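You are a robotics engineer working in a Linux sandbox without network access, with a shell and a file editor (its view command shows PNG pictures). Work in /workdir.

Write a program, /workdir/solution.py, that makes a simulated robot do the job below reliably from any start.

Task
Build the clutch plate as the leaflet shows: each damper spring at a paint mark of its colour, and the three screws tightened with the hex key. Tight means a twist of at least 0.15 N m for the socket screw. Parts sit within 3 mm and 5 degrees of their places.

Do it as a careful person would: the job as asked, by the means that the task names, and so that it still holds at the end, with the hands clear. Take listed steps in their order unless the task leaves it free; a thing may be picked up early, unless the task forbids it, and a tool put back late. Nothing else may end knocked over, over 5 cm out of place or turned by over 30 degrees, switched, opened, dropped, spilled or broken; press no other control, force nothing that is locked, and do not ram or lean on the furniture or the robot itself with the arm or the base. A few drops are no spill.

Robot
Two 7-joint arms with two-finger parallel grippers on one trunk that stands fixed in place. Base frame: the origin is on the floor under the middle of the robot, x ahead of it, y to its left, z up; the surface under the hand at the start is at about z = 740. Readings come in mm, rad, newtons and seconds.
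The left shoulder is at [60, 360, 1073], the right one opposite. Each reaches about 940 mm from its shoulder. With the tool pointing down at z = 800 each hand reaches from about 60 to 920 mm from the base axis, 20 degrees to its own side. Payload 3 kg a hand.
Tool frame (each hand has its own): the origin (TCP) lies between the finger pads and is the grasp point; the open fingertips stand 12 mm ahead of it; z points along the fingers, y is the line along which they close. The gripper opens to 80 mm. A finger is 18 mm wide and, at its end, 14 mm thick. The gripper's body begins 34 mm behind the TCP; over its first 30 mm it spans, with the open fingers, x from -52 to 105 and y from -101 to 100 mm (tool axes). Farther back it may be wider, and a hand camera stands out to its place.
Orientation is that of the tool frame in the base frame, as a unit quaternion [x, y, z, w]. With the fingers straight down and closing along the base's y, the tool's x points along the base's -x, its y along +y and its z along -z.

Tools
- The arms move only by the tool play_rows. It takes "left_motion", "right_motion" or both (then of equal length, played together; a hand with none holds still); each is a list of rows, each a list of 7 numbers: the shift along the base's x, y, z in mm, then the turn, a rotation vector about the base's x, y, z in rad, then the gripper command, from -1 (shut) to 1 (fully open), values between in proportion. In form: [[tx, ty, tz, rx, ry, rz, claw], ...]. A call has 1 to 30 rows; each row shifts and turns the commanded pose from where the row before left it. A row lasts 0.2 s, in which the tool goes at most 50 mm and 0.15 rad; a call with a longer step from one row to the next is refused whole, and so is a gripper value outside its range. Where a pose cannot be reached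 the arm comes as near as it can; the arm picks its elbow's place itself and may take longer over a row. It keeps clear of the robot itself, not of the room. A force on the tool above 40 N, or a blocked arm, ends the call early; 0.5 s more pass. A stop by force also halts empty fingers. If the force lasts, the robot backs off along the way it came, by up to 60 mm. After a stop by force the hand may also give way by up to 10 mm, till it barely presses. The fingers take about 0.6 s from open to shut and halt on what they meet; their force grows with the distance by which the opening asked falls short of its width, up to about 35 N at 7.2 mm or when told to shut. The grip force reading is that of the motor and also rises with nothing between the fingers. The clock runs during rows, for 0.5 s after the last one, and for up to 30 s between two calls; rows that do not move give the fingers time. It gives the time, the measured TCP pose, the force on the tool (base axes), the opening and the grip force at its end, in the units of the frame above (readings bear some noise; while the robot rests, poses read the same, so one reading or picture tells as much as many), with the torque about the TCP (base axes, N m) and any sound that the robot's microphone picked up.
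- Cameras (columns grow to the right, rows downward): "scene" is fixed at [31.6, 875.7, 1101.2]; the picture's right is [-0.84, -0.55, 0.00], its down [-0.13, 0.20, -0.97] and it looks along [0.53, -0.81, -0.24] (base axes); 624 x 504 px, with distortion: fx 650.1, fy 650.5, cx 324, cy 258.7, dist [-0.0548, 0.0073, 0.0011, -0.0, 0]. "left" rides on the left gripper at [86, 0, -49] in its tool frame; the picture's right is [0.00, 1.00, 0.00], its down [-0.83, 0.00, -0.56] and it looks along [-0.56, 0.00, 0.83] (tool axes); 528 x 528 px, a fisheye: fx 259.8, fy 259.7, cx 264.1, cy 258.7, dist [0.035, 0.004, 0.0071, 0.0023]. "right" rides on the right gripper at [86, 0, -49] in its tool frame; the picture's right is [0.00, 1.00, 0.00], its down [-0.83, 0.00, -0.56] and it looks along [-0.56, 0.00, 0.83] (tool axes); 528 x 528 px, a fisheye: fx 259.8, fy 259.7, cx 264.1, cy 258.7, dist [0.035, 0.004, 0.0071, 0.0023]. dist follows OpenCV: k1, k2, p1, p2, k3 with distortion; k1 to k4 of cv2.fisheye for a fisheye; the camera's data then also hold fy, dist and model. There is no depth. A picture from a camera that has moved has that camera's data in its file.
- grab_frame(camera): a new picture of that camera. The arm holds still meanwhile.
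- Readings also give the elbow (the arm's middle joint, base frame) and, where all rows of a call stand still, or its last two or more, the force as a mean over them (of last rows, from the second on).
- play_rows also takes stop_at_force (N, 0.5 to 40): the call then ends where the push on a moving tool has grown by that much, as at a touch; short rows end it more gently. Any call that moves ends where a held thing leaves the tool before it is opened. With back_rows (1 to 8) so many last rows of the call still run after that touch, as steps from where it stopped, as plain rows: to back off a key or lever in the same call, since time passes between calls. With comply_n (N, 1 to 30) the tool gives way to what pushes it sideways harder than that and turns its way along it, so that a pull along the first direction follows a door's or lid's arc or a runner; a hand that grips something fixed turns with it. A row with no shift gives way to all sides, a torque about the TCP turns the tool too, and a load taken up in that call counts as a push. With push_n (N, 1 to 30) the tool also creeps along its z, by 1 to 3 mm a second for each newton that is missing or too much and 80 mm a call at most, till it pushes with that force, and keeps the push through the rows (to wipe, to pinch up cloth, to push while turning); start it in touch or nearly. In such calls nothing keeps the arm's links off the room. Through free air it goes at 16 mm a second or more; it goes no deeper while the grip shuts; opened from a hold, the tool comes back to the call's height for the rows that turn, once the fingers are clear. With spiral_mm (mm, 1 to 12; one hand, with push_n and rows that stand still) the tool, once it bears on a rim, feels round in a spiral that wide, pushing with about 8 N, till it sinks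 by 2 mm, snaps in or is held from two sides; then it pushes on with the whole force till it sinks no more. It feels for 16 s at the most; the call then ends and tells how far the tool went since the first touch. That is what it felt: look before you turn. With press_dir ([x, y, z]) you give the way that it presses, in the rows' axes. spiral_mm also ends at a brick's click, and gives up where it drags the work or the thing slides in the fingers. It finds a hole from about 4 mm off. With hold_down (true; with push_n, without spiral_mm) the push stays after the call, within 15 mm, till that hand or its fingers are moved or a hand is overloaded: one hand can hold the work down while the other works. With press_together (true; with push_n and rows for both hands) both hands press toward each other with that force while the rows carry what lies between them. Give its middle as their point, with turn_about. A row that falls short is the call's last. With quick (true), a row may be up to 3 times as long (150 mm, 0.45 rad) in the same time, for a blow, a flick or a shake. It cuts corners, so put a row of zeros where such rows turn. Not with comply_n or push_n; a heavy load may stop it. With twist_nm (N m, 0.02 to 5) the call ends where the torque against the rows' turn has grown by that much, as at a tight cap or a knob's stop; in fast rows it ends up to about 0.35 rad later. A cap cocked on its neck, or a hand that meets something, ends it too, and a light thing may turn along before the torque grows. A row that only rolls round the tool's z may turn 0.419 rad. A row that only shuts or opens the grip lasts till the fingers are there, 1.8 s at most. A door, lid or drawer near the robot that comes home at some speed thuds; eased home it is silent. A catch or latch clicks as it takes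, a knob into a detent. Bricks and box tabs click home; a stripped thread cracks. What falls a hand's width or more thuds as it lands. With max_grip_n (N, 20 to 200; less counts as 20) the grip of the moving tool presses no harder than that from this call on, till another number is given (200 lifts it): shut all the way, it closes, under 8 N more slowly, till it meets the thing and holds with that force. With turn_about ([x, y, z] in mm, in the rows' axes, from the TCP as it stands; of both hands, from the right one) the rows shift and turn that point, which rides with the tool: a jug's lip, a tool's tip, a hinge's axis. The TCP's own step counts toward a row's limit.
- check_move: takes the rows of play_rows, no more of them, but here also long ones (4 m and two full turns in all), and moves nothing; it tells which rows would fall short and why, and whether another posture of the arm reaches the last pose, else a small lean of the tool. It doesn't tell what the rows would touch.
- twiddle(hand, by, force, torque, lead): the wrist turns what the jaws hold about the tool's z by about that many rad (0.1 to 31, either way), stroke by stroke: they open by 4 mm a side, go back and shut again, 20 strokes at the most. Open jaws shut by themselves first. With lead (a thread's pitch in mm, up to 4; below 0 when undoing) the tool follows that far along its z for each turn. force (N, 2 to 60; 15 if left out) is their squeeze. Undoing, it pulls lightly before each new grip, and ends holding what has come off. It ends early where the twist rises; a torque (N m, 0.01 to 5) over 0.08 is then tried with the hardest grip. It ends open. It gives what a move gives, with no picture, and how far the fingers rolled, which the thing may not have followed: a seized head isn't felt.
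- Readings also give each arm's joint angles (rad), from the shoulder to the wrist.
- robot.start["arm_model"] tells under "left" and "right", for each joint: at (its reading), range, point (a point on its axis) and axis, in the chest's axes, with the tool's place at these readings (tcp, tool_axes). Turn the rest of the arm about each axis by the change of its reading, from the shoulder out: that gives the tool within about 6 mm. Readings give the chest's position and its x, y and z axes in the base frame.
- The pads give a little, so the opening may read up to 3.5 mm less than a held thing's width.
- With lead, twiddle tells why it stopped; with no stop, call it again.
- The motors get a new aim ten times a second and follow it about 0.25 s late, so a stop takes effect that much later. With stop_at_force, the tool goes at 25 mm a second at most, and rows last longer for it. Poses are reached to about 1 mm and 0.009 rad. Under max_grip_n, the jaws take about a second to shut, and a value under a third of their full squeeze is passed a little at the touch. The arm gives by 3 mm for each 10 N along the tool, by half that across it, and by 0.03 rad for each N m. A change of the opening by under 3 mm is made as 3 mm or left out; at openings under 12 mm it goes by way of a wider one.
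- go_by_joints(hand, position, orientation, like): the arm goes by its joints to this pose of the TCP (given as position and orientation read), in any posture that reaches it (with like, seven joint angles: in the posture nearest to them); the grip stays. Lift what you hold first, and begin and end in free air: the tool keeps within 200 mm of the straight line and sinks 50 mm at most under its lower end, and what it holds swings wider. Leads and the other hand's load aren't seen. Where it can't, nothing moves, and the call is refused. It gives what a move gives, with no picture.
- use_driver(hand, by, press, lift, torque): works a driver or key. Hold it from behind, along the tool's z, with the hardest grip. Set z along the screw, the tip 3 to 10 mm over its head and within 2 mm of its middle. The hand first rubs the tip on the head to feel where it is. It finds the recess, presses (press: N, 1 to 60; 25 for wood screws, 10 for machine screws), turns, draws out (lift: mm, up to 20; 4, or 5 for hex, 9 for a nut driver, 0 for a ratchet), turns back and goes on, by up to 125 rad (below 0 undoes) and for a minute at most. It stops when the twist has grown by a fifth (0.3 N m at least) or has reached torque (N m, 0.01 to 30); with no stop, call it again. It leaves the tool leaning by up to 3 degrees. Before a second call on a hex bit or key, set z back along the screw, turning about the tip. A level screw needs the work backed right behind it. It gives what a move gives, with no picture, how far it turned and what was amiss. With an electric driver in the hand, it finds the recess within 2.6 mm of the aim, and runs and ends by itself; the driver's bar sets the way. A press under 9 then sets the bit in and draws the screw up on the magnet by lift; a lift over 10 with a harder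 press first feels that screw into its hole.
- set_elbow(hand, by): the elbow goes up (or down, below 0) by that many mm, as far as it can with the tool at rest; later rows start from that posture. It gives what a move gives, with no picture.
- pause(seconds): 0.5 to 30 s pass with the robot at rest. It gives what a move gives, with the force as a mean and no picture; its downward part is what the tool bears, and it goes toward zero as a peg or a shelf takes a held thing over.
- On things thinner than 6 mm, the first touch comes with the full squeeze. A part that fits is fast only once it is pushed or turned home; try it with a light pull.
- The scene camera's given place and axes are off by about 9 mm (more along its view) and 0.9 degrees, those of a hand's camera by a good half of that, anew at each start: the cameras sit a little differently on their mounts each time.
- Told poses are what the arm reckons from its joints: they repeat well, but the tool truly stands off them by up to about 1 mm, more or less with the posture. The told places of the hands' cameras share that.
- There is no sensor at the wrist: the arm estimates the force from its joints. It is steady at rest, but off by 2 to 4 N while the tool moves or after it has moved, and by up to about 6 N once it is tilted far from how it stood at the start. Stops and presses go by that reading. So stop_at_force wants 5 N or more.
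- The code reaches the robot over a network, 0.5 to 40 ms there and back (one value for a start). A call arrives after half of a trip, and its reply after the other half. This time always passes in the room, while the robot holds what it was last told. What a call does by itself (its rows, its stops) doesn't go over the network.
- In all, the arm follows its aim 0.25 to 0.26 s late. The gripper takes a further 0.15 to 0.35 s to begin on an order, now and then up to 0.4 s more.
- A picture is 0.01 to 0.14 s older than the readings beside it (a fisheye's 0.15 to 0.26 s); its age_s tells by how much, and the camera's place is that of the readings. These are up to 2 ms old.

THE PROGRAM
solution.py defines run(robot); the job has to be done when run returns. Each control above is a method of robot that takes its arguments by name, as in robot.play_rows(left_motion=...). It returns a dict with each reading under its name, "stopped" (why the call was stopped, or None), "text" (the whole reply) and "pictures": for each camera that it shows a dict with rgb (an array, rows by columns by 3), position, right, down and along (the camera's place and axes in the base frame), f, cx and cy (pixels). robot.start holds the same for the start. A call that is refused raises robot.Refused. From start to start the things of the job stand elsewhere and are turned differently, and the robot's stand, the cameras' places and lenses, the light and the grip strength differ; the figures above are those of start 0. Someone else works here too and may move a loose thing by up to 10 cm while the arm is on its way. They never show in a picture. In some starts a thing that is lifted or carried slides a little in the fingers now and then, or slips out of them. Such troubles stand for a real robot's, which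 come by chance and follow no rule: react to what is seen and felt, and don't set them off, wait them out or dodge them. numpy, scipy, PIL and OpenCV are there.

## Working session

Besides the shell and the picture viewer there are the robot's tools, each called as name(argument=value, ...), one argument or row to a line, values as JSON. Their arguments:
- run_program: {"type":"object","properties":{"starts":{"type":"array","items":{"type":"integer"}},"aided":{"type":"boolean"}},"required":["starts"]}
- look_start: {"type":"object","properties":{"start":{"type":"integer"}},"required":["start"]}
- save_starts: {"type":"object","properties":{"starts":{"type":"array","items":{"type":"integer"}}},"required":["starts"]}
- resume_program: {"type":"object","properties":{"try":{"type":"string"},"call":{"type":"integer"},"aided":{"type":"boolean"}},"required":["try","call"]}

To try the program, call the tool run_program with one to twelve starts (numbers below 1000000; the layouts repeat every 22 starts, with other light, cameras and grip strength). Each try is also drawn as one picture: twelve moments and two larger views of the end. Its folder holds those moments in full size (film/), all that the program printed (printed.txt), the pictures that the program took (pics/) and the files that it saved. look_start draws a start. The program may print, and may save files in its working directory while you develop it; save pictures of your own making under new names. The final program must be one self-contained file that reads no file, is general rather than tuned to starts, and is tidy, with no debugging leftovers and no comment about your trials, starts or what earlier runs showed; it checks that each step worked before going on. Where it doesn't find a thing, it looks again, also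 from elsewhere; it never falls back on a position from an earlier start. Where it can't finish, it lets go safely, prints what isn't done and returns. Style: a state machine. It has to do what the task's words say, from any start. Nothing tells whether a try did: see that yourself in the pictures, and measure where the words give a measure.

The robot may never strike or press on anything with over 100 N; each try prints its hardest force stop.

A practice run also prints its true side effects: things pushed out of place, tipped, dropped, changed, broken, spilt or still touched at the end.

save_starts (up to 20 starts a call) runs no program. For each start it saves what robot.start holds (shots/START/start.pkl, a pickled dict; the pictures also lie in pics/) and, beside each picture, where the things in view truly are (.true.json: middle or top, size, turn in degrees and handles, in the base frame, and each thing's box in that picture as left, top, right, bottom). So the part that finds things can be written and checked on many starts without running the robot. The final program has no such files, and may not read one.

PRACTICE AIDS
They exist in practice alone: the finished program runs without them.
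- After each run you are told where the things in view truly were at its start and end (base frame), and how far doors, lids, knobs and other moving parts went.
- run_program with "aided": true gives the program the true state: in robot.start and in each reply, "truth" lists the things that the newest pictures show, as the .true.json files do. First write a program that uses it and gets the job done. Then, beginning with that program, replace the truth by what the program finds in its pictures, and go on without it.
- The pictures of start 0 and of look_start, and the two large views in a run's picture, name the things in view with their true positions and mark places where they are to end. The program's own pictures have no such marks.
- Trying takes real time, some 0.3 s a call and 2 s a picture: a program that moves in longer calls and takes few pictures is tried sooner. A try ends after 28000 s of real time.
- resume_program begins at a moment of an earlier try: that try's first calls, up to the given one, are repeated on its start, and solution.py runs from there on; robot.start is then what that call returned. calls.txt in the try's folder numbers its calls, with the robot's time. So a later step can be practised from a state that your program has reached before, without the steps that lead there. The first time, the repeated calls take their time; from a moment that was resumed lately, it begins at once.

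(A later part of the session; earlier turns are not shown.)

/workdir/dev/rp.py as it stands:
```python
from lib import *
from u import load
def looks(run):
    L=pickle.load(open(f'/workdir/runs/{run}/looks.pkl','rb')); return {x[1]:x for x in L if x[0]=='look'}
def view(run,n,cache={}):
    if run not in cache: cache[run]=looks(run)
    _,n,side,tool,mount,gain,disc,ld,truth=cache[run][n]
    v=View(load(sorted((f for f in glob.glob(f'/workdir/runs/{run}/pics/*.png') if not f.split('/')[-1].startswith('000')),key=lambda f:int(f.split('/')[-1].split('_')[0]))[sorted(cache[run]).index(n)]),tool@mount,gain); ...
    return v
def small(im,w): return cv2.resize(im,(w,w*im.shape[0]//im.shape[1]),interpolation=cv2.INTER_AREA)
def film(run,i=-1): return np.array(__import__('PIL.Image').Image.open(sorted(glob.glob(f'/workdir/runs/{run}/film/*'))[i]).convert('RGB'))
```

```bash
cd /workdir; sed -n 330,600p src/h_job.py; cat src/d_parts.py
```

```text
        arm.travel(shifted(release.pose, kind.entry * Z))
        view = arm.look()
        self.check_load(view)
        pose = shifted(release.pose @ load.pose @ inverse(arm.load.pose), self.drift(view))
        height = kind.entry
        for offset in SEARCH:
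            arm.glide(shifted(pose, offset + height * Z))
            left = arm.feel(shifted(pose, offset - 0.5 * Z))
            if left < kind.leeway:
                break
            height = left + 3
            arm.lift(4)
        else:
            raise Trouble(f'the {kind.name} does not go in')
        self.let_go(6)
        return self.run_down if kind is SCREW else self.check

    def drift(self, view):
        """How far the disc lies from its known place, as the arm sees it in its present posture."""
        disc, share = fit([view], MARKS, self.arm.disc, [1, 1, 0, 0, 0, 0], (3, 2))
        return (place_of(disc) - place_of(self.arm.disc)) * (share > 0.25)

    def let_go(self, play):
        arm = self.arm
        self.room.loose.insert(0, Part(arm.load.kind, arm.pose @ arm.load.pose))
        arm.grip(arm.width + play)
        arm.load = None
        arm.lift(30)

    def set_down(self, pose):
        """Put the load down on a free place."""
        arm = self.arm
        self.setbacks += 0.5
        arm.travel(shifted(pose, 12 * Z))
        self.check_load(arm.look())
        arm.feel(shifted(pose, -7 * Z), 6, 2)
        self.let_go(12)

    def pat(self, top, opening):
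        """Press lightly with the fingertips on what stands at a point. Returns how much higher than that it is."""
        arm = self.arm
        poses = hand_pose(top + 24 * Z, bearing(-arm.goal[:3, 0])) @ spins(12)
        pose = arm.choose([Choice(turn_between(poses, arm.goal), poses)], hand_points(opening), self.room.maps()).pose
        if pose is None:
            raise Missed(f'the {arm.side} hand cannot reach the seat')
        arm.grip(opening)
        arm.travel(pose)
        excess = arm.feel(shifted(pose, -18 * Z), 10) - 6
        arm.lift(25)
        return excess

    def check(self):
        """Feel that the part lies flat on its seat, and see that it is there and rightly turned."""
        arm, (kind, seat, _) = self.arm, self.step
        seat = arm.disc @ seat
        excess = self.pat(place_of(seat) + kind.pat[1] * Z, kind.pat[0]) if kind.pat else 0
        view = arm.look_at(place_of(seat), 130, bearing(-arm.goal[:3, 0]))
        shape, slack = STEEL_ON_STEEL.get(kind.name, kind.shape), kind.tolerance / 3
        pose, share = fit([view], shape, seat, slack * np.array([1, 1, 1, 0, 0, 2]), (round(6 * slack), 6, 3, 2))
        miss = length((carry(pose, shape.hull) - carry(seat, shape.hull))[:, :2]).max()
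        if abs(excess) > 1.7 or share < 0.3 or miss > kind.tolerance:
            raise Trouble(f'the {kind.name} does not sit rightly')
        return self.tick_off(seat)

    def tick_off(self, pose):
        self.room.loose = self.room.others(pose)
        self.room.built.append(Part(self.step.kind, pose))
        self.todo = [step for step in self.todo if step is not self.step]
        return self.next_step

    # ---- the screws

    def run_down(self):
        """Start the screw with the fingers and run it down till it stands a little short of the cover."""
        angles = {side: self.finger_stroke(arm, self.step.pose)[1] for side, arm in self.arms.items()}
        arm = self.use(self.arm.side if angles[self.arm.side] > 2.5 else max(angles, key=angles.get))
        screw = self.gauge_screw(arm.disc @ self.step.pose)
        turns = (screw[2, 3] + 10 - SEATED_HEAD - LEFT_FOR_KEY) / LEAD
        if turns < 0.7:
            self.untightened.append(inverse(arm.disc) @ screw)
            return self.tick_off(screw)
        self.setbacks += 1
        start, stroke = self.finger_stroke(arm, inverse(arm.disc) @ screw)
        if stroke < 1 or self.setbacks >= PATIENCE:
            raise Trouble('the screw cannot be run down')
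        count = int(np.ceil(2 * np.pi * turns / stroke))
        angle = 2 * np.pi * turns / count
        arm.travel(shifted(start, 20 * Z))
        arm.feel(start, 9, 5)
        for index in range(count):
            if index:
                arm.turn(-angle, place_of(screw), step=0.4)
            arm.grip(0)
            turned_well = abs(arm.width - 12.2) < 2 and arm.turn(angle, place_of(screw), LEAD, 0.4)
            arm.grip(20)
            if not turned_well:
                raise Trouble('the screw does not turn in the fingers')
        arm.lift(20)
        return self.run_down

    def finger_stroke(self, arm, screw):
        return arm.stroke(hand_pose(place_of(arm.disc @ screw) + 15 * Z), self.room.heights(4))

    def gauge_screw(self, screw):
        """Feel how high a screw stands in its post, and see just where."""
        arm = self.arm
        self.lost_at = place_of(screw)
        excess = self.pat(place_of(screw) + 6 * Z, 0) - 4
        arm.grip(20)
        pose, share = fit([arm.look()], SCREW_HEAD, shifted(screw, excess * Z), SIDEWAYS, (3, 2))
        if share < 0.45 or apart(pose, screw) > 2.5 or not -9 < excess < 2:
            raise Trouble('the screw does not stand in its post')
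        self.lost_at = None
        return pose

    def aim_key(self):
        """Gauge the key's tip on the cover, where it also shows clearly, and set it on the next screw."""
        arm, screw = self.arm, self.arm.disc @ self.untightened[0]
        if self.setbacks >= PATIENCE:
            raise Trouble('the screw does not get tight')
        start, self.stroke = arm.stroke(key_on(screw, arm.load), self.room.heights(4))
        yaw = bearing((start @ arm.load.pose)[:3, 0])
        view = self.gauge_key(self.touch_beside(screw, yaw))
        screw = fit([view], SCREW_HEAD, screw, SIDEWAYS, (4, 3, 2))[0]
        self.socket = shifted(screw, SEARCH[self.misses // 2 % 7])
        pose = key_on(self.socket, arm.load, yaw)
        arm.glide(raised(arm.goal, pose[2, 3] + 4))
        arm.glide(shifted(pose, 4 * Z))
        arm.feel(shifted(pose, -6 * Z), 5, 1.5)
        return self.drive

    def touch_beside(self, screw, yaw):
        """The hand's pose with the key's tip on the cover, beside a screw that the shaft does not hide."""
        arm, options = self.arm, []
        for angle in (-0.28, 0.28):
            beside = spun(shifted(screw, (COVER_LEVEL - 10 - screw[2, 3]) * Z), angle, place_of(arm.disc))
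            for turn in (0, 0.3, 0.6, 0.9):
                pose = key_on(beside, arm.load, yaw - turn)
                to_eye, to_screw = (unit(place_of(other - beside)[:2]) for other in (pose @ arm.mount, screw))
                options.append(Choice(turn + 3 * (dot(to_eye, to_screw) < -0.85), pose))
        pose = arm.choose(options, hand_points(24), self.room.maps(margins=[4])).pose
        if pose is None:
            raise Trouble('the key does not reach the screw')
        return pose

    def gauge_key(self, touch):
        """Feel how deep the key sits in the jaws and see where its tip is. Returns the view."""
        arm = self.arm
        arm.travel(shifted(touch, 22 * Z))
        arm.glide(shifted(touch, 9 * Z))
        held = arm.load.pose @ frame((10 - arm.feel(shifted(touch, -10 * Z), 5, 2)) * Z)
        held[2, 3] = np.clip(held[2, 3], -2, 10)
        arm.glide(shifted(touch @ arm.load.pose @ inverse(held), 4 * Z))
        arm.load = arm.load._replace(pose=held)
        view = arm.look()
        self.check_load(view)
        return view

    def drive(self):
        """One stroke of the key. Lightly pressed, it drops into the hexagon as it begins to turn."""
        arm, width = self.arm, self.arm.width
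        tight = self.wind(min(self.stroke, 1.3), push_n=3, press_dir=[0, 0, -1])
        if not tight and self.depth() < 4:
            arm.feel(shifted(arm.goal, (self.depth() - 5) * Z), 5, 1.5)
        inside = 2.8 < self.depth() < 7
        if inside and not tight:
            tight = self.wind(self.stroke - 1.3)
            level = max(self.socket[2, 3] - LEAD * (self.stroke - 0.4) / (2 * np.pi), SEATED_HEAD - 10)
            self.untightened[0][2, 3] = level - DISC_LEVEL
        arm.turn(-0.12 - max(arm.width - width, 0) / 16, place_of(self.socket))
        arm.lift(14, 5)
        self.misses = 0 if inside else self.misses + 1
        self.setbacks += 0.3 if inside else 0.5
        if tight:
            self.untightened.pop(0)
            self.setbacks = 0
        return self.aim_key if self.untightened else self.place

    def depth(self):
        """How far the key's tip lies under the top of the screw."""
        return key_on(self.socket, self.arm.load)[2, 3] - self.arm.pose[2, 3]

    def wind(self, angle, **options):
        """Turn the key in the screw. Tells whether it has come tight, so that the handle pries the jaws apart."""
        arm, axis, pried = self.arm, place_of(self.socket), self.arm.width + 0.6
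        while angle > 0.1 and arm.width < pried:
            start = arm.pose
            if arm.turn(angle, axis, LEAD, 0.1, twist_nm=TWIST, **options):
                break
            angle -= rotation_of(start @ inverse(arm.pose))[2] % (2 * np.pi) + 0.25
            if arm.width < pried:
                arm.turn(0.25, axis, step=0.05)
        return arm.width >= pried

    # ---- trouble and the end

    def recover(self):
        """Free the hand, put down what it may still hold, and take up the step again."""
        arm = self.arm
        if any(other.disc is None for other in self.arms.values()):
            return self.calibrate if self.room else self.give_up
        arm.wait(1)
        if arm.load and arm.width < 3:
            self.lost_at = np.r_[place_of(arm.pose)[:2], BOARD_LEVEL]
            arm.load = None
        arm.slide(shifted(arm.goal, 30 * Z), 10)
        if arm.load and arm.load.kind is KEY:
            return self.aim_key if self.untightened else self.place
        if arm.load:
            self.put_away()
        return self.find

    def give_up(self):
        """Say what is not done, and let go of the load where it does no harm."""
        arm = self.arm
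        undone = [step.kind.name for step in self.todo or leaflet([RED_SPRING, YELLOW_SPRING] * 3)]
        print('Not in place:', ', '.join(undone) + '.', 'Screws put in but not tightened:', len(self.untightened))
        for attempt in (self.put_away, self.lower):
            if arm and arm.load:
                with suppress(Trouble, self.robot.Refused):
                    attempt()
        return self.finish

    def put_away(self):
        """Return the key to its stand, or lay another load on a free place."""
        arm, load = self.arm, self.arm.load
        arm.load = load._replace(hold=load.hold._replace(width=arm.width))
        if load.kind is KEY:
            self.place()
        elif (pose := self.put_down(arm.load, beds(load.kind)).pose) is not None:
            self.set_down(pose)
        else:
            raise Trouble(f'there is no free place for the {load.kind.name}')

    def lower(self):
        """Let go of the load on whatever lies under it."""
        arm = self.arm
        arm.feel(shifted(arm.goal, (TABLE_LEVEL - arm.goal[2, 3]) * Z), 6, 20)
        self.let_go(12)

    def finish(self):
        if self.arm:
            with suppress(Trouble, self.robot.Refused):
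                self.arm.park()


def run(robot):
    job = Job(robot)
    state = job.find_disc
    while state:
        try:
            state = state()
        except (Trouble, robot.Refused):
            job.setbacks += 1
            state = job.recover if job.setbacks < PATIENCE else job.give_up
# ---------------------------------------------------------------- the parts and the leaflet's steps

COVER_LEVEL, FACING_LEVEL, DISC_LEVEL, BOARD_LEVEL, TABLE_LEVEL = 794.8, 780.3, 778.3, 752.3, 740.3
DISC_RADIUS = 140
SPARE_PLACES = [(x, side * y) for x in (-40, 30, 90) for y in (210, 290) for side in (-1, 1)]
KEY_STAND = (-144, -350)
LEAD = 1.25

# rest: height of the origin over what the part lies on. alike: turns that leave the part the same.
# entry: lift from which it is lowered onto its seat. drop: least lift at which it is let go.
# leeway: how early it may touch down on its seat, having slid in the jaws.
# pat: the jaws' opening for a pat on the seated part, and the height of its top there over the origin.
# tolerance: how far any point of the seated part may lie from its place.
Kind = namedtuple('Kind', 'name shape side rest holds alike entry drop leeway pat tolerance', defaults=[None, 3.2])
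# A way to hold a part: the hand's pose in the part's frame, and the jaws before and in the grip, give or take.
# plunge: how much deeper the fingertips go if nothing stops them.
Hold = namedtuple('Hold', 'cost pose opening width give plunge', defaults=[2.5, 0])
Part = namedtuple('Part', 'kind pose hold', defaults=[None])


def spins(count, axis=Z):
    return np.array([frame(turn=angle * axis) for angle in round_the_clock(count)])


def ring(name, thickness, tint):
    holds = [Hold(cost, hand_pose((12 + gap - thickness) * Z), 68, 57.1, plunge=1.8) for cost, gap in ((0, 0.4), (3, 1.4))]
    shape = Ring([circle(29.3), circle(-21.8)], thickness, tint, None)
    return Kind(name, shape, 'right', thickness, holds, spins(36), 30, 3, 2.5, (48, 0))


def spring(name, tint):
    """Taken by its ends, a spring lies centred in the jaws; its sides are the second choice."""
    holds = [Hold(cost + abs(offset) / 2, hand_pose((0, offset, height), np.pi / 2), opening, 34.5)
             for cost, height, opening in ((0, 15, 48), (4, 16.5, 42)) for offset in (0, -3, 3)]
    holds += [Hold(cost + abs(offset) / 6, hand_pose((offset, 0, height)), opening, 18.5)
              for cost, height, opening in ((5, 9, 30), (9, 15.5, 25)) for offset in (0, -6, 6)]
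    alike = np.vstack([spins(2) @ frame(turn=roll * X) for roll in (0, -0.12, 0.12, -0.24, 0.24)])
    return Kind(name, Painted(34, 19.4, tint), 'left', 10, holds, alike, 18, 5.5, 2.5, (12, 9.7))


def boss_holds(height, width):
    return [Hold(0, hand_pose(height * Z, yaw), width + 14, width) for yaw in np.arange(4) * np.pi / 6]


def screw_holds():
    """By the head, at these angles to the screw."""
    return [Hold(cost, frame(6 * X, np.radians(angle - 90) * Y) @ frame((offset, 0, -depth)), 22, 12.2)
            for angle in (0, 10, -10, 20, -20, 32, 45, 56, 63, 69, 74)
            for cost, offset, depth in ((0, 0, 7), (0.3, 0, 9.3), (2, 3, 9.3), (2, -3, 9.3), (3, 5.5, 9.3), (3, -5.5, 9.3))]


def pinches(screw):
    """Rough holds from above that take a screw anyhow as it lies, good enough to carry it to a free place."""
    hull, head, holds = carry(screw, SCREW.shape.hull), carry(screw, 6 * X), []
    for yaw in round_the_clock(36):
        closing = heading(yaw + np.pi / 2)
        across = (hull - head) @ closing
        tips = np.r_[head[:2], hull[:, 2].min() + 1.8] + closing * (across.min() + across.max()) / 2
        skew = abs(np.sin(2 * (yaw - bearing(screw[:3, 0])))) * length(screw[:2, 0])
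        for pitch in (0, 0.15, -0.15, 0.3, -0.3, 0.45, -0.45):
            pose = inverse(screw) @ hand_pose(tips, yaw, pitch)
            for offset in (0, 2.5, -2.5, 5, -5, 7, -7):
                lift = max(0, 9 * abs(pitch) - offset * pitch)
                holds.append(Hold(offset ** 2 / 12 + skew + lift, pose @ frame((offset, 0, -12 - lift)), 28, 14, 9.5))
    return holds


def key_holds():
    slants = [0 * Z, *[slant * way for slant in (0.17, 0.28, 0.38) for way in heading(round_the_clock(8))]]
    return [Hold(4 * length(slant), hand_pose(0 * Z, 0, *slant[:2]), 34, 15.2) for slant in slants]


WASHER = ring('friction washer', 3, RED)
BLUE_RING = ring('preload ring', 2, BLUE)
RED_SPRING, YELLOW_SPRING = spring('red spring', RED), spring('yellow spring', YELLOW)
HUB = Kind('hub', Plate(hub_rims(), 6, STEEL, 3, (21.5, 26)), 'left', 6, boss_holds(17, 43), spins(3), 48, 0, 8.5, (50, 0))
COVER = Kind('cover', Plate(cover_rims(), 2.5, STEEL, 3, (26, 11.5)), 'right', 2.5, boss_holds(13.5, 51.9),
             spins(3), 34, 0, 8.5, (58, 0))
SCREW = Kind('screw', Screw((-9.7, 2, 3.8), *SCREW_HEAD.sections), 'right', 10, screw_holds(), spins(36, X), 11, 0, 2.5)
KEY = Kind('hex key', Key(), 'right', KEY_LENGTH, key_holds(), spins(2), 55, 0, 12, tolerance=14)
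KEY_IN_STAND = frame((*KEY_STAND, BOARD_LEVEL + KEY_LENGTH - DISC_LEVEL), np.pi / 2 * Z)


def leaflet(colours):
    """The parts in their order with their seats; colours tells which spring each paint mark asks for."""
    springs = [Part(kind, frame(WINDOW_RADIUS * heading(angle) + 6 * Z, (angle + np.pi / 2) * Z))
               for kind in (RED_SPRING, YELLOW_SPRING) for angle, mark in zip(SIXTHS, colours) if mark is kind]
    screws = [Part(SCREW, frame(POST_RADIUS * heading(angle) + 22 * Z) @ UPRIGHT) for angle in THIRDS]
    return [Part(WASHER, frame(3 * Z)), Part(HUB, frame(9 * Z)), *springs, Part(WASHER, frame(12 * Z)),
            Part(BLUE_RING, frame(14 * Z)), Part(COVER, frame(16.5 * Z)), *screws, Part(KEY, KEY_IN_STAND)]


def resting(kind, place, turn, level):
    """The pose in which a part, so turned, just touches a surface."""
    return frame((*place[:2], level - carry(turn, kind.shape.hull)[:, 2].min())) @ turn


def stands():
    """Poses of a screw that stands on its tip on the disc's facing."""
    return [(6, resting(SCREW, 118 * heading(angle), UPRIGHT, FACING_LEVEL - DISC_LEVEL))
            for angle in np.radians(np.arange(90, 271, 15))]


def beds(kind):
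    """Poses in which a part can be laid on the board. A screw is best left with its head towards the robot."""
    rises = (0, 0.27, 0.6, -0.45, -0.65) if kind is SCREW else (0,)
    return [(14 + abs(yaw) + 5 * abs(rise), resting(kind, place, attitude(np.pi + yaw, rise), BOARD_LEVEL - DISC_LEVEL))
            for place in SPARE_PLACES for yaw in (0, -0.8, 0.8, -1.6, 1.6) for rise in rises]
```

```bash
cd /workdir; cat src/b_vision.py src/c_shapes.py
```

```text
# ---------------------------------------------------------------- pictures

class View:
    """A hand camera's fisheye picture with the pose of the camera."""

    def __init__(self, picture, pose, gain=1.0):
        self.lens = picture
        self.rgb = picture['rgb'].astype(np.float32) * np.float32(gain)
        self.pose = pose

    @property
    def eye(self):
        return place_of(self.pose)

    def project(self, points):
        lens, k = self.lens, self.lens['dist']
        x, y, z = np.moveaxis((points - self.eye) @ self.pose[:3, :3], -1, 0)
        across = np.hypot(x, y) + 1e-9
        angle = np.arctan2(across, z)
        scale = angle * np.polyval([*k[::-1], 1], angle ** 2) / across
        return np.stack([lens['cx'] + lens['f'] * scale * x, lens['cy'] + lens['fy'] * scale * y], -1)

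    def colours(self, pixels):
        return cv2.remap(self.rgb, pixels.astype(np.float32), None, cv2.INTER_LINEAR)

    def colours_at(self, points):
        return self.colours(self.project(points[None]))[0]

    def flat(self, centre, half, step):
        """The picture as it falls on a level square: grid points and their colours."""
        ticks = np.arange(-int(half / step), int(half / step) + 1) * step
        grid = np.array(centre) + ticks[:, None, None] * X + ticks[None, :, None] * Y
        return grid, self.colours(self.project(grid))


def told_pose(picture):
    axes = np.c_[picture['right'], picture['down'], picture['along']]
    return frame(picture['position'], Rotation.from_matrix(axes).as_rotvec())


def hue(colours, tint):
    """How much of the tint a colour has, whatever its brightness."""
    return np.log(colours + 8) @ np.float32(tint)


def rate(strips, blur=1.6):
    return ndimage.gaussian_filter1d(strips, blur, axis=1, order=1, mode='nearest')


def find_edges(view, points, normals, sharpness, reach):
    """Near each outline point, the pixel with the sharpest edge across the outline."""
    pixels = view.project(points)
    ways = unit(view.project(points + 0.1 * normals) - pixels)
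    steps = np.arange(-reach - 2, reach + 2.1, 0.5)
    along = np.array([-1, 0, 1])[:, None, None] * (ways @ [[0, 1], [-1, 0]])
    strips = np.mean([view.colours((pixels + side)[:, None] + steps[:, None] * ways[:, None]) for side in along], 0)
    slope = sharpness(strips)
    peak = (slope / (1 + (steps / (1.5 * reach)) ** 2))[:, 2:-2].argmax(1) + 2
    before, top, after = (slope[np.arange(len(peak)), peak + i] for i in (-1, 0, 1))
    fraction = np.clip(0.5 * (after - before) / np.maximum(2 * top - before - after, 1e-9), -1, 1)
    inside = (np.minimum(pixels, np.array(view.rgb.shape[1::-1]) - pixels) > reach + 3).all(1)
    weights = np.clip(top / 0.015, 0, 1) * inside * (top >= np.maximum(before, after))
    return pixels + (steps[peak] + 0.5 * fraction)[:, None] * ways, ways, weights


def robust_fit(misfit, count, scale):
    """Least squares that gives little weight to outliers."""
    return least_squares(misfit, np.zeros(count), loss='cauchy', f_scale=scale, max_nfev=8).x


def moved(pose, change):
    """The pose shifted (mm) and turned (hundredths of a radian) about its own axes."""
    return pose @ frame(change[:3], change[3:6] / 100)


def fit(views, shape, pose, play, reaches=(6, 3, 2)):
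    """Fit a shape's outline to the pictures. Returns the pose and the share of the outline that lies on edges.

    play: how far each of the six freedoms may go, or a row of six for each way in which the shape can move."""
    play = np.array(play, float)
    spread = play.T if play.ndim > 1 else np.diag(play)[:, play > 0]
    start, change = pose, np.zeros(spread.shape[1])
    for reach in reaches:
        pose = moved(start, spread @ change)
        found = []
        for view in views:
            points, normals = shape.outline(carry(inverse(pose), view.eye))
            edges = find_edges(view, carry(pose, points), normals @ pose[:3, :3].T, shape.sharpness, reach)
            found.append((view, points, *edges))

        def gaps(extra):
            trial = moved(start, spread @ (change + extra))
            return np.concatenate([dot(view.project(carry(trial, points)) - edges, ways)
                                   for view, points, edges, ways, _ in found])

        weights = np.concatenate([item[-1] for item in found])
        change = change + robust_fit(lambda extra: np.r_[weights * gaps(extra), 0.3 * (change + extra)],
                                     len(change), reach / 5)
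    return moved(start, spread @ change), np.mean((weights > 0.3) & (np.abs(gaps(0 * change)) < 1.2))


def spot(view, shape, centre, half, step=2.0):
    """Search a level square round centre for a shape. Returns (score, pose) pairs, best first."""
    cells = int(length(shape.rims[:, :2]).max() / step) + 2
    grid, colours = view.flat(centre, half + cells * step, step)
    tone = hue(colours, shape.tint)
    slopes = np.dstack([ndimage.gaussian_filter(tone, 1.2, order=order) for order in ((1, 0), (0, 1))])
    slopes /= length(slopes)[..., None] + shape.contrast
    yaws = np.arange(0, 2 * np.pi / shape.folds, 2.2 / cells) if shape.folds else [0]
    scores = []
    for yaw in yaws:
        rims = turned(shape.rims, yaw)
        template = np.zeros((2 * cells + 1, 2 * cells + 1, 2), np.float32)
        np.add.at(template, tuple((rims[:, :2].T / step).round().astype(int) + cells), -rims[:, 3:5] / len(rims))
        scores.append(cv2.matchTemplate(slopes, template, cv2.TM_CCORR))
    best, scores = np.max(scores, 0), np.array(scores)
    peaks = np.argwhere((best == ndimage.maximum_filter(best, int(1.3 * cells))) & (best > shape.least))
    found = [(best[i, j], frame(grid[i + cells, j + cells], yaws[scores[:, i, j].argmax()] * Z)) for i, j in peaks]
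    return sorted(found, key=lambda item: -item[0])


def dark_spots(view, centre, half):
    """Search a level square round centre for dark things of a screw's size, like spot."""
    grid, colours = view.flat(centre, half + 24, 1.5)
    tone = hue(colours, BRIGHT)
    ground = ndimage.percentile_filter(tone, 25, footprint=cv2.circle(np.zeros((25, 25)), (12, 12), 11, 1))
    scores = ndimage.gaussian_filter(np.clip((ground - tone) / 0.25, 0, 1), 3)[16:-16, 16:-16]
    peaks = np.argwhere((scores == ndimage.maximum_filter(scores, 13)) & (scores > 0.55))
    found = [(scores[i, j], frame(grid[i + 16, j + 16]) @ UPRIGHT) for i, j in peaks]
    return sorted(found, key=lambda item: -item[0])


def edge_maps(view, centre, axes, cells, step):
    """How clearly a dark thing's edge shows round centre, for each of 16 ways that the edge may face."""
    ticks = np.arange(-cells, cells + 1) * step
    colours = view.colours(view.project(centre + np.dstack(np.meshgrid(ticks, ticks, indexing='ij')) @ axes.T))
    tone = colours @ BRIGHT / (ndimage.gaussian_filter(colours.mean(2), 6) + 10)
    tone -= ndimage.gaussian_filter(tone, 2.2 / step)
    slopes = np.array([ndimage.gaussian_filter(tone, 0.8, order=order) / step for order in ((1, 0), (0, 1))])
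    across = np.tensordot(heading(round_the_clock(16))[:, :2], slopes, 1)
    return either_way(across / (np.hypot(across, 1.5 * np.roll(across, 4, 0)) + 0.06)) - 0.15


def either_way(slope):
    """An edge counts most if the thing is the darker side."""
    return np.maximum(slope, -0.6 * slope)


def sweep(views, shape, centre, levels, step=0.6):
    """The best pose of a small dark part near centre, of all in which it rests on one of the levels."""
    ticks, margin = np.arange(-9, 9.1, 0.8), int(18 / step)
    feet = np.stack(np.meshgrid(ticks, ticks, levels - centre[2]), -1).reshape(-1, 3)
    cells, sights = margin + int(13 / step), []
    for view in views:
        eye = view.eye - centre
        axes = attitude(bearing(eye), np.arcsin(unit(eye)[2]))[:3, 1:3]
        windows = sliding_window_view(edge_maps(view, centre, axes, cells, step), (2 * margin + 1,) * 2, (1, 2))
        sights.append((eye, axes, windows))
    found = []
    for index, rise in enumerate(np.arcsin(np.linspace(-1, 1, 260))):
        turn = attitude(2.4 * index, rise)
        places, scores = feet - carry(turn, shape.hull)[:, 2].min() * Z, 0
        for eye, axes, windows in sights:
            points, normals = (item @ turn[:3, :3].T @ axes for item in shape.outline(eye @ turn[:3, :3]))
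            facing = (bearing(normals.T) * 8 / np.pi).round().astype(int) % 16
            sums = windows[(facing, *(points.T / step).round().astype(int) + cells - margin)].sum(0)
            shifts = places @ axes / step / (1 - places @ eye / dot(eye, eye))[:, None]
            scores = scores + sums[tuple(np.clip(shifts.T.round().astype(int) + margin, 0, 2 * margin))]
        found.append((scores.max(), frame(centre + places[scores.argmax()]) @ turn))
    return max(found, key=lambda item: item[0])[1]


def calibrate(views, tools, mount, disc):
    """Find the camera's true place on the hand, and the disc, from views of the paint marks."""
    marks = MARK_RADIUS * heading(SIXTHS)
    sightings = []
    for view in views:
        rough = spot(view, WINDOWS, place_of(disc), 40)
        start = frame(place_of(rough[0][1]), rotation_of(disc)) if rough else disc
        pose, share = fit([view], MARKS, start, [10, 10, 10, 4, 4, 6], (8, 5, 3, 2))
        if share < 0.45:
            raise Trouble('the paint marks are not in sight')
        sightings.append(view.project(carry(pose, marks)))

    def guess(change):
        return moved(mount, change[:6]), moved(disc, np.r_[change[6:8], 0, 0, 0, change[8]])

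    def misfit(change):
        camera, plate = guess(change)
        for view, tool in zip(views, tools):
            view.pose = tool @ camera
        return np.ravel([view.project(carry(plate, marks)) - seen for view, seen in zip(views, sightings)])

    change = least_squares(lambda change: np.r_[misfit(change), 0.02 * change], np.zeros(9)).x
    if misfit(change).std() > 0.9:
        raise Trouble('the views of the disc do not agree')
    return guess(change)


# ---------------------------------------------------------------- the parts' outlines

RED, YELLOW, BLUE, STEEL = (1, -1.3, 0.3), (-0.3, 1.3, -1), (-1, 0, 1), (-1, 0, 1)
ORANGE, BRIGHT = (1.6, -2, 0.4), np.float32([1, 0, -0.6])
UPRIGHT = attitude(0, np.pi / 2)
KEY_LENGTH = 108
SIXTHS = round_the_clock(6) + np.pi / 6
THIRDS = round_the_clock(3) + np.pi / 3
MARK_RADIUS, WINDOW_RADIUS, POST_RADIUS = 85.5, 52.0, 70.0


def turned(outline, angle):
    return carry(frame(turn=angle * Z), np.reshape(outline, (-1, 3))).reshape(-1, 6)


def circle(radius, centre=(0, 0, 0)):
    """Outline points with their outward normals; a negative radius makes a hole."""
    ways = heading(round_the_clock(int(16 + 1.5 * abs(radius))))
    return np.c_[centre + radius * ways, ways]


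def oblong(long, wide):
    rows = [(t * long, side * wide / 2, 0, 0, side, 0) for side in (-1, 1) for t in np.linspace(-0.4, 0.4, 8)]
    rows += [(side * long / 2, t * wide, 0, side, 0, 0) for side in (-1, 1) for t in np.linspace(-0.33, 0.33, 6)]
    return np.array(rows)


def window(angle, radius, wide, long):
    """Outline of an oblong hole that lies across the given heading."""
    rows = turned(oblong(long, wide), np.pi / 2) * [1, 1, 1, -1, -1, -1]
    return turned(rows + [radius, 0, 0, 0, 0, 0], angle)


def paint_mark(angle):
    normals = heading(np.r_[round_the_clock(12) + np.pi / 12, np.repeat([0, np.pi], 5)])
    along = np.r_[np.sign(normals[:12, 1]), np.tile(np.linspace(-0.8, 0.8, 5), 2)]
    return turned(np.c_[MARK_RADIUS * X + 10.3 * along[:, None] * Y + 3.5 * normals, normals], angle)


def hub_rims():
    rim = circle(74)
    notches = [window(angle, 68, 10, 16.5)[np.r_[8:28]] for angle in THIRDS]
    return [rim[np.cos(3 * bearing(rim.T)) > -0.88], *notches, *[window(a, WINDOW_RADIUS, 20.6, 36.6) for a in SIXTHS]]


def cover_rims():
    holes = [circle(-4.3, POST_RADIUS * heading(angle)) for angle in THIRDS]
    return [circle(80), *holes, *[window(a, WINDOW_RADIUS, 16, 37) for a in SIXTHS]]


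class Plate:
    """A flat part with a boss (radius, height) in its middle; the origin lies in its top face."""

    contrast, least, sure = 0.02, 0.4, 0.6
    play = (2, 2, 2, 2, 2, 4)
    leans = [frame(turn=lean * way) for lean in (0.1, 0.22, 0.34) for way in heading(round_the_clock(8))]

    def __init__(self, rims, thickness, tint, folds, boss=(0, 0)):
        self.rims, self.thickness, self.tint, self.folds, self.boss = np.vstack(rims), thickness, tint, folds, boss
        self.blocks = [self.rims[:, :3], circle(boss[0], boss[1] * Z)[:, :3]]
        self.hull = self.rims[:, :3] - thickness * Z

    def sharpness(self, strips):
        change = rate(strips) / (strips.mean((1, 2), keepdims=True) + 10)
        return length(change) if self.tint is None else -change @ unit(np.array(self.tint, float))

    def steadied(self, pose):
        """The pose made level if it nearly is."""
        return frame(place_of(pose), bearing(pose[:3, 0]) * Z) if pose[2, 2] > 0.995 else pose

    def outline(self, eye):
        """The points of the outline that the eye sees, with their outward normals."""
        points, normals = self.rims[:, :3].copy(), self.rims[:, 3:]
        points[dot(normals, eye - points) > 0, 2] -= self.thickness
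        sight = unit(eye - points)
        normals = unit(normals * sight[:, 2:] - Z * dot(normals, sight)[:, None])
        seen = np.ones(len(points), bool)
        for level in np.linspace(0.2, 1, 5) * self.boss[1]:
            crossing = points + sight * ((level - points[:, 2]) / sight[:, 2])[:, None]
            seen &= length(crossing[:, :2]) > self.boss[0] + 1.5
        return points[seen], normals[seen]


class Ring(Plate):
    """A ring's inner wall lies in the shade, so its hole shows by the upper edge."""

    def outline(self, eye):
        points, normals = super().outline(eye)
        points[length(points[:, :2]) < 25, 2] = 0
        return points, normals


class Rod:
    """A dark part made of cylinders (from, to, radius) along its x axis."""

    AROUND = np.roll(heading(round_the_clock(28)), 1, axis=1)

    def __init__(self, *sections):
        self.sections = sections
        self.blocks = [np.vstack([x * X + r * self.AROUND for x in ends]) for *ends, r in sections]
        self.hull = np.vstack(self.blocks)

    def sharpness(self, strips):
        tone = strips @ BRIGHT / (strips.mean((1, 2))[:, None] + 10)
        return 1.5 * either_way(rate(tone) - rate(tone, 5))

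    def steadied(self, pose):
        """The pose without roll, and at a rise at which the part rests if it is near one."""
        rise = np.arcsin(np.clip(pose[2, 0], -1, 1))
        nearest = min(self.rises, key=lambda other: abs(other - rise))
        return frame(place_of(pose)) @ attitude(bearing(pose[:3, 0]), nearest if abs(nearest - rise) < self.slack else rise)

    def rim(self, x, radius, eye, outward):
        """A circle round the axis: its points, and their normals across the line of sight, on the outward side."""
        points = x * X + radius * self.AROUND
        normals = unit(np.cross(np.cross(X, self.AROUND), eye - points))
        return np.c_[points, normals * np.sign(dot(normals, outward))[:, None]]

    def outline(self, eye):
        rows = []
        for start, end, radius in self.sections:
            for x, outward in ((start, -1), (end, 1)):
                on_edge = (self.AROUND @ eye > radius) != (outward * (eye[0] - x) > 0)
                rows.append(self.rim(x, radius, eye, self.AROUND + outward * X)[on_edge])
            swing = np.arccos(min(1, radius / length(eye[1:])))
            for way in np.roll(heading(bearing(eye[1:]) + np.array([-swing, swing])), 1, axis=1):
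                rows.append(np.r_[radius * way, way] + np.outer(np.arange(start + 1.5, end - 1, 1.5), np.eye(6)[0]))
        points, normals = np.hsplit(np.vstack(rows), 2)
        probes = points + 0.8 * normals
        sight = eye - probes
        seen = np.ones(len(points), bool)
        for start, end, radius in self.sections:
            span = np.sort((np.array([[start], [end]]) - probes[:, 0]) / (sight[:, 0] + 1e-9), axis=0)
            nearest = np.clip(-dot(probes[:, 1:], sight[:, 1:]) / dot(sight[:, 1:], sight[:, 1:]), *span)
            seen &= length(probes[:, 1:] + nearest[:, None] * sight[:, 1:]) > radius
        return points[seen], normals[seen]


class Screw(Rod):
    """A socket screw, or its head alone; the x axis points from the tip to the head."""

    sure, play = 0.5, (2, 2, 2, 0, 15, 15)
    rises, slack = (np.pi / 2, -np.pi / 2, 0.02, 0.27), 0.1

    def outline(self, eye):
        """The outline with the socket and the neck, where they show."""
        rows, way = [np.hstack(super().outline(eye))], unit(eye)
        if way[0] > 0.4:
            rows.append(self.rim(10, 3.2, eye, self.AROUND)[::2])
        if way[0] < 0.7:
            rows.append(self.rim(2, 6.5, eye, X)[self.AROUND @ unit(way - way[0] * X) > (0.75 if way[0] > 0 else 0.3)])
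        return np.hsplit(np.vstack(rows), 2)


class Painted(Rod):
    """A cylinder of a strong colour."""

    contrast, least, sure, folds = 0.06, 0.56, 0.7, 2
    play = (3, 3, 3, 0, 10, 10)
    rises, slack = (0,), 0.06
    leans = [attitude(0, rise) for rise in (0.35, -0.35)]

    def __init__(self, long, wide, tint):
        super().__init__((-long / 2, long / 2, wide / 2))
        self.rims, self.tint = oblong(long, wide), tint

    def sharpness(self, strips):
        return -0.3 * rate(np.clip((hue(strips, self.tint) - 0.25) / 0.35, 0, 1))


class Key(Painted):
    """The hex key by its handle; the shaft hangs from the handle's middle."""

    def __init__(self):
        super().__init__(80, 16, ORANGE)
        self.hull = np.vstack([self.hull, carry(UPRIGHT, KEY_SHAFT.hull[::7])])


class Shaft(Rod):
    """The key's shaft, of which the hand's camera sees the lower end; the tip counts threefold."""

    sure, play = 0.7, (0, 0, 0, 0, 3, 3)
    leans = [frame(turn=0.06 * ring * np.roll(way, 1)) for ring in range(1, 6) for way in heading(round_the_clock(6 * ring))]

    def outline(self, eye):
        points, normals = super().outline(eye)
        counts = (points[:, 0] < 45 - KEY_LENGTH) + 2 * (points[:, 0] < 1 - KEY_LENGTH)
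        return points.repeat(counts, 0), normals.repeat(counts, 0)


KEY_SHAFT = Shaft((-KEY_LENGTH, -8, 3.2))
SCREW_HEAD = Screw((2, 9.8, 6.4))
STEEL_ON_STEEL = {'hub': Plate(hub_rims(), 0, None, 3, (21.5, 26)), 'cover': Plate(cover_rims(), 0, None, 3, (26, 20))}
MARKS = Plate([paint_mark(a) for a in SIXTHS], 0, (1, 0, -1), 6, (15, 46))
WINDOWS = Plate([window(a, WINDOW_RADIUS, 16, 36.6) for a in SIXTHS], 0, (1, 0, -1), 6, (15, 46))
```

```bash
cd /workdir; cat dev/z_debug.py; cat dev/st.py; cat dev/lv.py; cat dev/kv.py; cat dev/ed.py; ls runs
```

```text
# ======== dev only
import pickle, time, traceback, os
np.set_printoptions(precision=1, suppress=True, linewidth=250)
_D = dict(t=0.0, calls=0, looks=[], log=None, job=None, truth=None, n=0)
def _log(*a):
    if _D['log'] is None: _D['log'] = open('log.txt', 'a')
    print(f"{_D['calls']:4d} {_D['t']:6.1f}", *a, file=_D['log'], flush=True)
def _name(shape):
    for k, v in globals().items():
        if v is shape and k.isupper(): return k
        if isinstance(v, Kind) and v.shape is shape: return v.name
    return 'shape'
class _Robot:
    def __init__(s, r): s.r = r; s.start = r.start; s.Refused = r.Refused
    def __getattr__(s, n):
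        f = getattr(s.r, n)
        def g(**k):
            _D['calls'] += 1
            try: r = f(**k)
            except s.Refused as e: _log('REFUSED', n, e); raise
            _D['t'] = r.get('clock', _D['t']); _D['reply'] = r if 'clock' in r else _D.get('reply')
            if 'truth' in r and n == 'grab_frame': _D['truth'] = r['truth']
            extra = [l for l in r['text'].split('\n') if not l.startswith(('left_', 'right_', 'chest', 'clock', 'stopped', 'left joints', 'right joints', 'stops so far')) and n != 'grab_frame']
            if r.get('stopped') or extra: _log('   !', n, str(r.get('stopped'))[:90], str(extra)[:300])
            return r
        return g
_fit = fit
def fit(views, shape, pose, play, *a, **k):
    p, q = _fit(views, shape, pose, play, *a, **k); d = inverse(pose) @ p
    if a and a[0] == (6, 3): return p, q
    _log('   fit', _name(shape), [getattr(v, 'n', -1) for v in views], f'q={q:.2f}', place_of(p), 'd', place_of(p) - place_of(pose), 'deg', np.degrees(rotation_of(d)))
    _D['looks'].append(('fit', _name(shape), [getattr(v, 'n', -1) for v in views], pose, p, q))
    return p, q
_spot = spot
def spot(view, shape, *a, **k):
    r = _spot(view, shape, *a, **k); _log('   spot', _name(shape), [(round(float(s), 2), place_of(p)[:2].round().tolist()) for s, p in r[:6]]); return r
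_dark = dark_spots
def dark_spots(view, *a):
    r = _dark(view, *a); _log('   dark', [(round(float(s), 2), place_of(p)[:2].round().tolist()) for s, p in r[:7]]); return r
_mi = Missed.__init__
def _missed(s, *a): _mi(s, *a); _log('  MISSED', *a)
Missed.__init__ = _missed
def _wrap(cls, name, after):
    f = getattr(cls, name)
    def g(self, *a, **k):
        r = f(self, *a, **k); after(self, r, *a, **k); return r
    setattr(cls, name, g)
def _looked(arm, v):
    v.n = _D['calls']; _D['looks'].append(('look', v.n, arm.side, arm.pose, arm.mount, arm.gain, arm.disc, arm.load and (arm.load.kind.name, arm.load.pose), _D['truth']))
    tr = ''
    if arm.load and _D['truth']:
        T = [t for t in _D['truth'] if t['name'].split()[-1] == arm.load.kind.name.split()[-1]]
        if T:
            t = min(T, key=lambda t: length(t['centre'] - place_of(arm.pose))); tr = f"truth-load {t['centre'] - place_of(arm.pose @ arm.load.pose)} y{t['yaw']} t{t['tilt']}"
    _log('  look', arm.side, place_of(arm.pose), 'w', arm.width, tr)
_wrap(Arm, 'look', _looked)
_wrap(Arm, 'travel', lambda a, r, p, *x, **k: _log('  travel', a.side, place_of(p), 'yaw', round(np.degrees(bearing(-p[:3, 0]))), 'tilt', round(np.degrees(np.arccos(-p[2, 2] * 0.999999))), a.joints))
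_wrap(Arm, 'feel', lambda a, r, p, *x, **k: _log('  feel', place_of(p), 'off', place_of(a.pose) - place_of(p), 'F', _D['reply'][a.side + '_ft_force'], 'w', a.width))
_wrap(Arm, 'grip', lambda a, r, w: _log('  grip', a.side, round(w, 1), '->', a.width))
_wrap(Arm, 'turn', lambda a, r, ang, *x, **k: _log('  turn', round(ang, 2), 'off', place_of(a.pose) - place_of(a.goal), 'z', a.pose[2, 3], 'F', _D['reply'][a.side + '_ft_force'], 'M', _D['reply'][a.side + '_moment'], 'w', a.width, 'q7', round(a.joints[6], 2), r))
_wrap(Job, 'pat', lambda j, r, *a: _log('  pat', round(r, 1)))
_wrap(Job, 'wind', lambda j, r, *a, **k: _log('  wind', r, 'depth %.1f' % (key_on(j.socket, j.arm.load)[2, 3] - j.arm.pose[2, 3]), 'stroke %.1f' % j.stroke))
def _screws():
    return [(t['centre'], t['yaw'], t['tilt']) for t in (_D['truth'] or []) if t['name'] in ('socket screw', 'long hex key') and t['centre'][2] > 785]
_wrap(Job, 'check_load', lambda j, r, v: j.arm.load.kind is KEY and _log('  key', 'tip in tool', carry(j.arm.load.pose, -KEY_LENGTH * Z), _screws()))
_wrap(Job, 'take_aim', lambda j, r, p: _log('  aim', p.kind.name, place_of(p.pose), 'axis', np.degrees([bearing(p.pose[:3, 0]), np.arcsin(p.pose[2, 0] * .99999)]), 'cost %.1f' % r.cost, 'hold', ([h is r.hold for h in p.kind.holds] + [True]).index(True), round(r.hold.cost, 1), 'slant', round(np.degrees(slant_of(r.pose))), 'truth', [(t['centre'], t['tilt']) for t in (_D['truth'] or []) if t['name'].split()[-1] == p.kind.name.split()[-1] and length(t['centre'] - place_of(p.pose)) < 25]))
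def _dump():
    j = _D['job']
    pickle.dump(_D['looks'], open('looks.pkl', 'wb'))
def _state(j):
    P = lambda L: [(p.kind.name, p.pose, p.hold and tuple(p.hold)) for p in L]
    return dict(room=j.room and (j.room.disc, P(j.room.built), P(j.room.loose)), todo=P(j.todo), step=[s is j.step for s in j.todo], parked=set(j.parked), side=j.arm and j.arm.side,
                arms={s: (a.mount, a.gain, a.disc, a.opening, a.goal, a.load and P([a.load])) for s, a in j.arms.items()},
                extra={k: __import__("copy").copy(v) for k, v in vars(j).items() if k not in ('robot', 'room', 'todo', 'parked', 'arm', 'arms', 'target', 'views', 'step') and not callable(v)})
def _restore(j, d):
    K = {v.name: v for v in globals().values() if isinstance(v, Kind)}; P = lambda L: [Part(K[n], p, w and Hold(*w)) for n, p, w in L]
    j.room = Room(d['room'][0]); j.room.built, j.room.loose = P(d['room'][1]), P(d['room'][2]); j.todo = P(d['todo']); j.parked = d['parked']; j.arm = j.arms[d['side']]
    vars(j).update(d['extra']); j.step = next((s for s, f in zip(j.todo, d['step']) if f), None)
    for s, a in j.arms.items():
        a.mount, a.gain, a.disc, a.opening, a.goal, l = d['arms'][s]; a.load = l and P(l)[0]; a.room = j.room
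def run(robot):
    t0 = time.time(); states = {}; trouble_count = []
    robot = _Robot(robot)
    if RESUME:
        d = pickle.load(open(f'/workdir/runs/{RESUME[0]}/states.pkl', 'rb')); now = robot.start; robot.start = d['start']
        job = Job(robot); _restore(job, d[RESUME[1]]); state = getattr(job, d[RESUME[1]]['state']); _D['calls'] = RESUME[1]
        for a in job.arms.values(): a.note(now if 'clock' in now else d[RESUME[1]]['reply'])
    else:
        job = Job(robot); state = job.find_disc
    states['start'] = {k: v for k, v in robot.start.items()}
    _D['job'] = job
    try:
        while state:
            state = HOOK(job, state)
            if not state: break
            _log('STATE', state.__name__, job.todo[0].kind.name if job.todo else '', len(job.todo))
            states[_D['calls']] = dict(_state(job), state=state.__name__, reply={k: v for k, v in (_D.get('reply') or {}).items() if k != 'pictures'})
            try: state = state()
            except (Trouble, robot.Refused) as trouble:
                _log('TROUBLE', trouble); trouble_count.append(f"{_D['calls']}:{str(trouble)[:50]}"); job.setbacks += 1; state = job.recover if job.setbacks < PATIENCE else job.give_up
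            _dump(); pickle.dump(states, open('states.pkl', 'wb'))
    except Exception:
        _log(traceback.format_exc()); print('CRASH', traceback.format_exc()[-300:])
    _dump(); print(f"t={_D['t']:.0f} real={time.time() - t0:.0f}", trouble_count[:6])
RESUME = None
def HOOK(job, state): return state
from rp import *
def job_at(run,call):
    d=pickle.load(open(f'/workdir/runs/{run}/states.pkl','rb'))
    class R: start=d['start']; Refused=KeyError
    j=Job(R); s=d[max(k for k in d if k!='start' and k<=call)]
    K={v.name:v for v in list(globals().values()) if isinstance(v,Kind)}; P=lambda L:[Part(K[n],p,w and Hold(*w)) for n,p,w in L]
    j.room=Room(s['room'][0]); j.room.built,j.room.loose=P(s['room'][1]),P(s['room'][2]); j.todo=P(s['todo']); j.parked=s['parked']; j.arm=j.arms[s['side']]
    vars(j).update(s['extra'])
    for k,a in j.arms.items():
        a.mount,a.gain,a.disc,a.opening,a.goal,l=s['arms'][k]; a.load=l and P(l)[0]; a.room=j.room; a.note(s['reply'])
    return j
def crop(v,point,half,size=400,parts=()):
    c=v.project(np.array(point,float)); im=np.clip(v.lens['rgb'],0,255).astype(np.uint8); k=size/(2*half)
    M=np.array([[k,0,size/2-k*c[0]],[0,k,size/2-k*c[1]]]); o=cv2.warpAffine(im,M,(size,size),flags=cv2.INTER_CUBIC)
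    for shape,pose in parts:
        pts,_=shape.outline(carry(inverse(pose),v.eye))
        for p in v.project(carry(pose,pts)): cv2.circle(o,tuple((k*(p-c)+size/2).round().astype(int)),1,(0,255,0),-1)
    return o
def show(ims,cols=3,name='a'):
    ims=list(ims); ims+=[0*ims[0]]*(-len(ims)%cols)
    __import__('PIL.Image').Image.fromarray(np.vstack([np.hstack(ims[i:i+cols]) for i in range(0,len(ims),cols)])).save(f'/workdir/v/{name}.png')
import sys,re
run,a,b=sys.argv[1],int(sys.argv[2]),int(sys.argv[3]); skip=sys.argv[4].split(',') if len(sys.argv)>4 else []
import glob
run=glob.glob(f'/workdir/runs/{run}*')[0] if '_' in run else None
L=[l for l in open(run+'/log.txt').read().split('\n') if re.match(r' *\d+ +[\d.]+ ',l) and a<=int(l[:5])<=b]
out=[]
for i,l in enumerate(L):
    if any(s in l for s in skip) or re.search(r'(spot .*|dark) \[\]',l) or 'force on the tool changed' in l: continue
    m=re.search(r'fit (.*?) (\[.*?\])',l)
    if m and i+1<len(L) and m.group(0) in L[i+1]: continue
    n=l[:5].strip(); l=re.sub(r' +',' ',l[12:]).strip().replace('[ ','[').replace(' ]',']').replace('. ',' ').replace('.]',']').replace('-0 ','0 ').replace('-0]','0]')
    l=re.sub(r'(travel .* tilt \d+) \[.*',r'\1',l).replace('; the commanded pose is now the','').replace(' []','')
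    if l.startswith('look') and 'truth' not in l: continue
    out.append(n+' '+l[:170])
print('\n'.join(out))
import sys,re,glob
run=glob.glob(f'/workdir/runs/{sys.argv[1]}*')[0]; out=[]; cur=''
for l in open(run+'/log.txt'):
    b=l[12:].strip()
    if b.startswith('STATE aim_key'): out.append(cur); cur=l[:12].split()[0]+' '+l[:12].split()[1]
    elif b.startswith('STATE') and cur and 'drive' not in b: out.append(cur); cur=''
    if not cur: continue
    if b.startswith('key tip'):
        m=re.findall(r'\], (-?[\d.]+), (\d+)\)',b); cur+=' tip'+re.sub(' +',' ',b[b.index('['):b.index(']')+1])+''.join(f' {float(a):.0f}/{t}' for a,t in m)
    if b.startswith('fit KEY'): cur+=' '+re.search(r'q=[\d.]+',b).group(0)
    if b.startswith('feel'): cur+=' f'+re.search(r'off \[.*?(-?[\d.]+) *\]',b).group(1)
    if b.startswith('turn 0.05'): cur+=' (%s %s)'%(re.search(r'M \[.*, (.*?)\]',b).group(1),re.search(r' w ([\d.]+)',b).group(1))
    if 'torque grew' in b: cur+=' STOP'
    if b.startswith(('wind','TROUBLE')): cur+=' '+b.replace('stroke ','s').replace('depth ','d').replace('wind ','').replace('False','F').replace('True','TIGHT')
print('\n'.join(x for x in out+[cur] if x))
def sub(path, old, new):
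    path='/workdir/src/'+path
    s=open(path).read(); assert s.count(old)==1,(path,old[:50],s.count(old)); open(path,'w').write(s.replace(old,new))
def between(path, a, b, new):
    path='/workdir/src/'+path
    s=open(path).read(); assert s.count(a)==1,(path,a,s.count(a)); i=s.index(a); j=s.index(b,i+1) if b else len(s); open(path,'w').write(s[:i]+new+s[j:])
003_start1
004_start0
005_start0
006_start0
007_start0
008_start0
009_start0
010_start0
011_start1
011_start10
011_start11
011_start13
011_start14
011_start19
011_start2
011_start5
011_start6
011_start7
011_start8
011_start9
012_start0
012_start1
012_start14
012_start16
012_start19
012_start2
012_start21
012_start7
013_start0
014_start0
014_start11
014_start13
014_start14
014_start2
014_start4
014_start5
014_start7
015_start23
015_start25
015_start26
015_start27
015_start28
015_start29
015_start30
015_start33
015_start36
015_start39
015_start40
015_start41
016_start45
016_start47
016_start49
016_start52
016_start58
016_start63
017_start66
017_start67
017_start68
017_start72
017_start74
017_start79
017_start80
017_start85
018_start74
019_start74
020_start66
020_start67
020_start68
020_start72
020_start79
020_start80
021_start102
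021_start104
021_start107
021_start109
021_start88
021_start89
021_start90
021_start91
021_start94
021_start96
021_start97
021_start99
```

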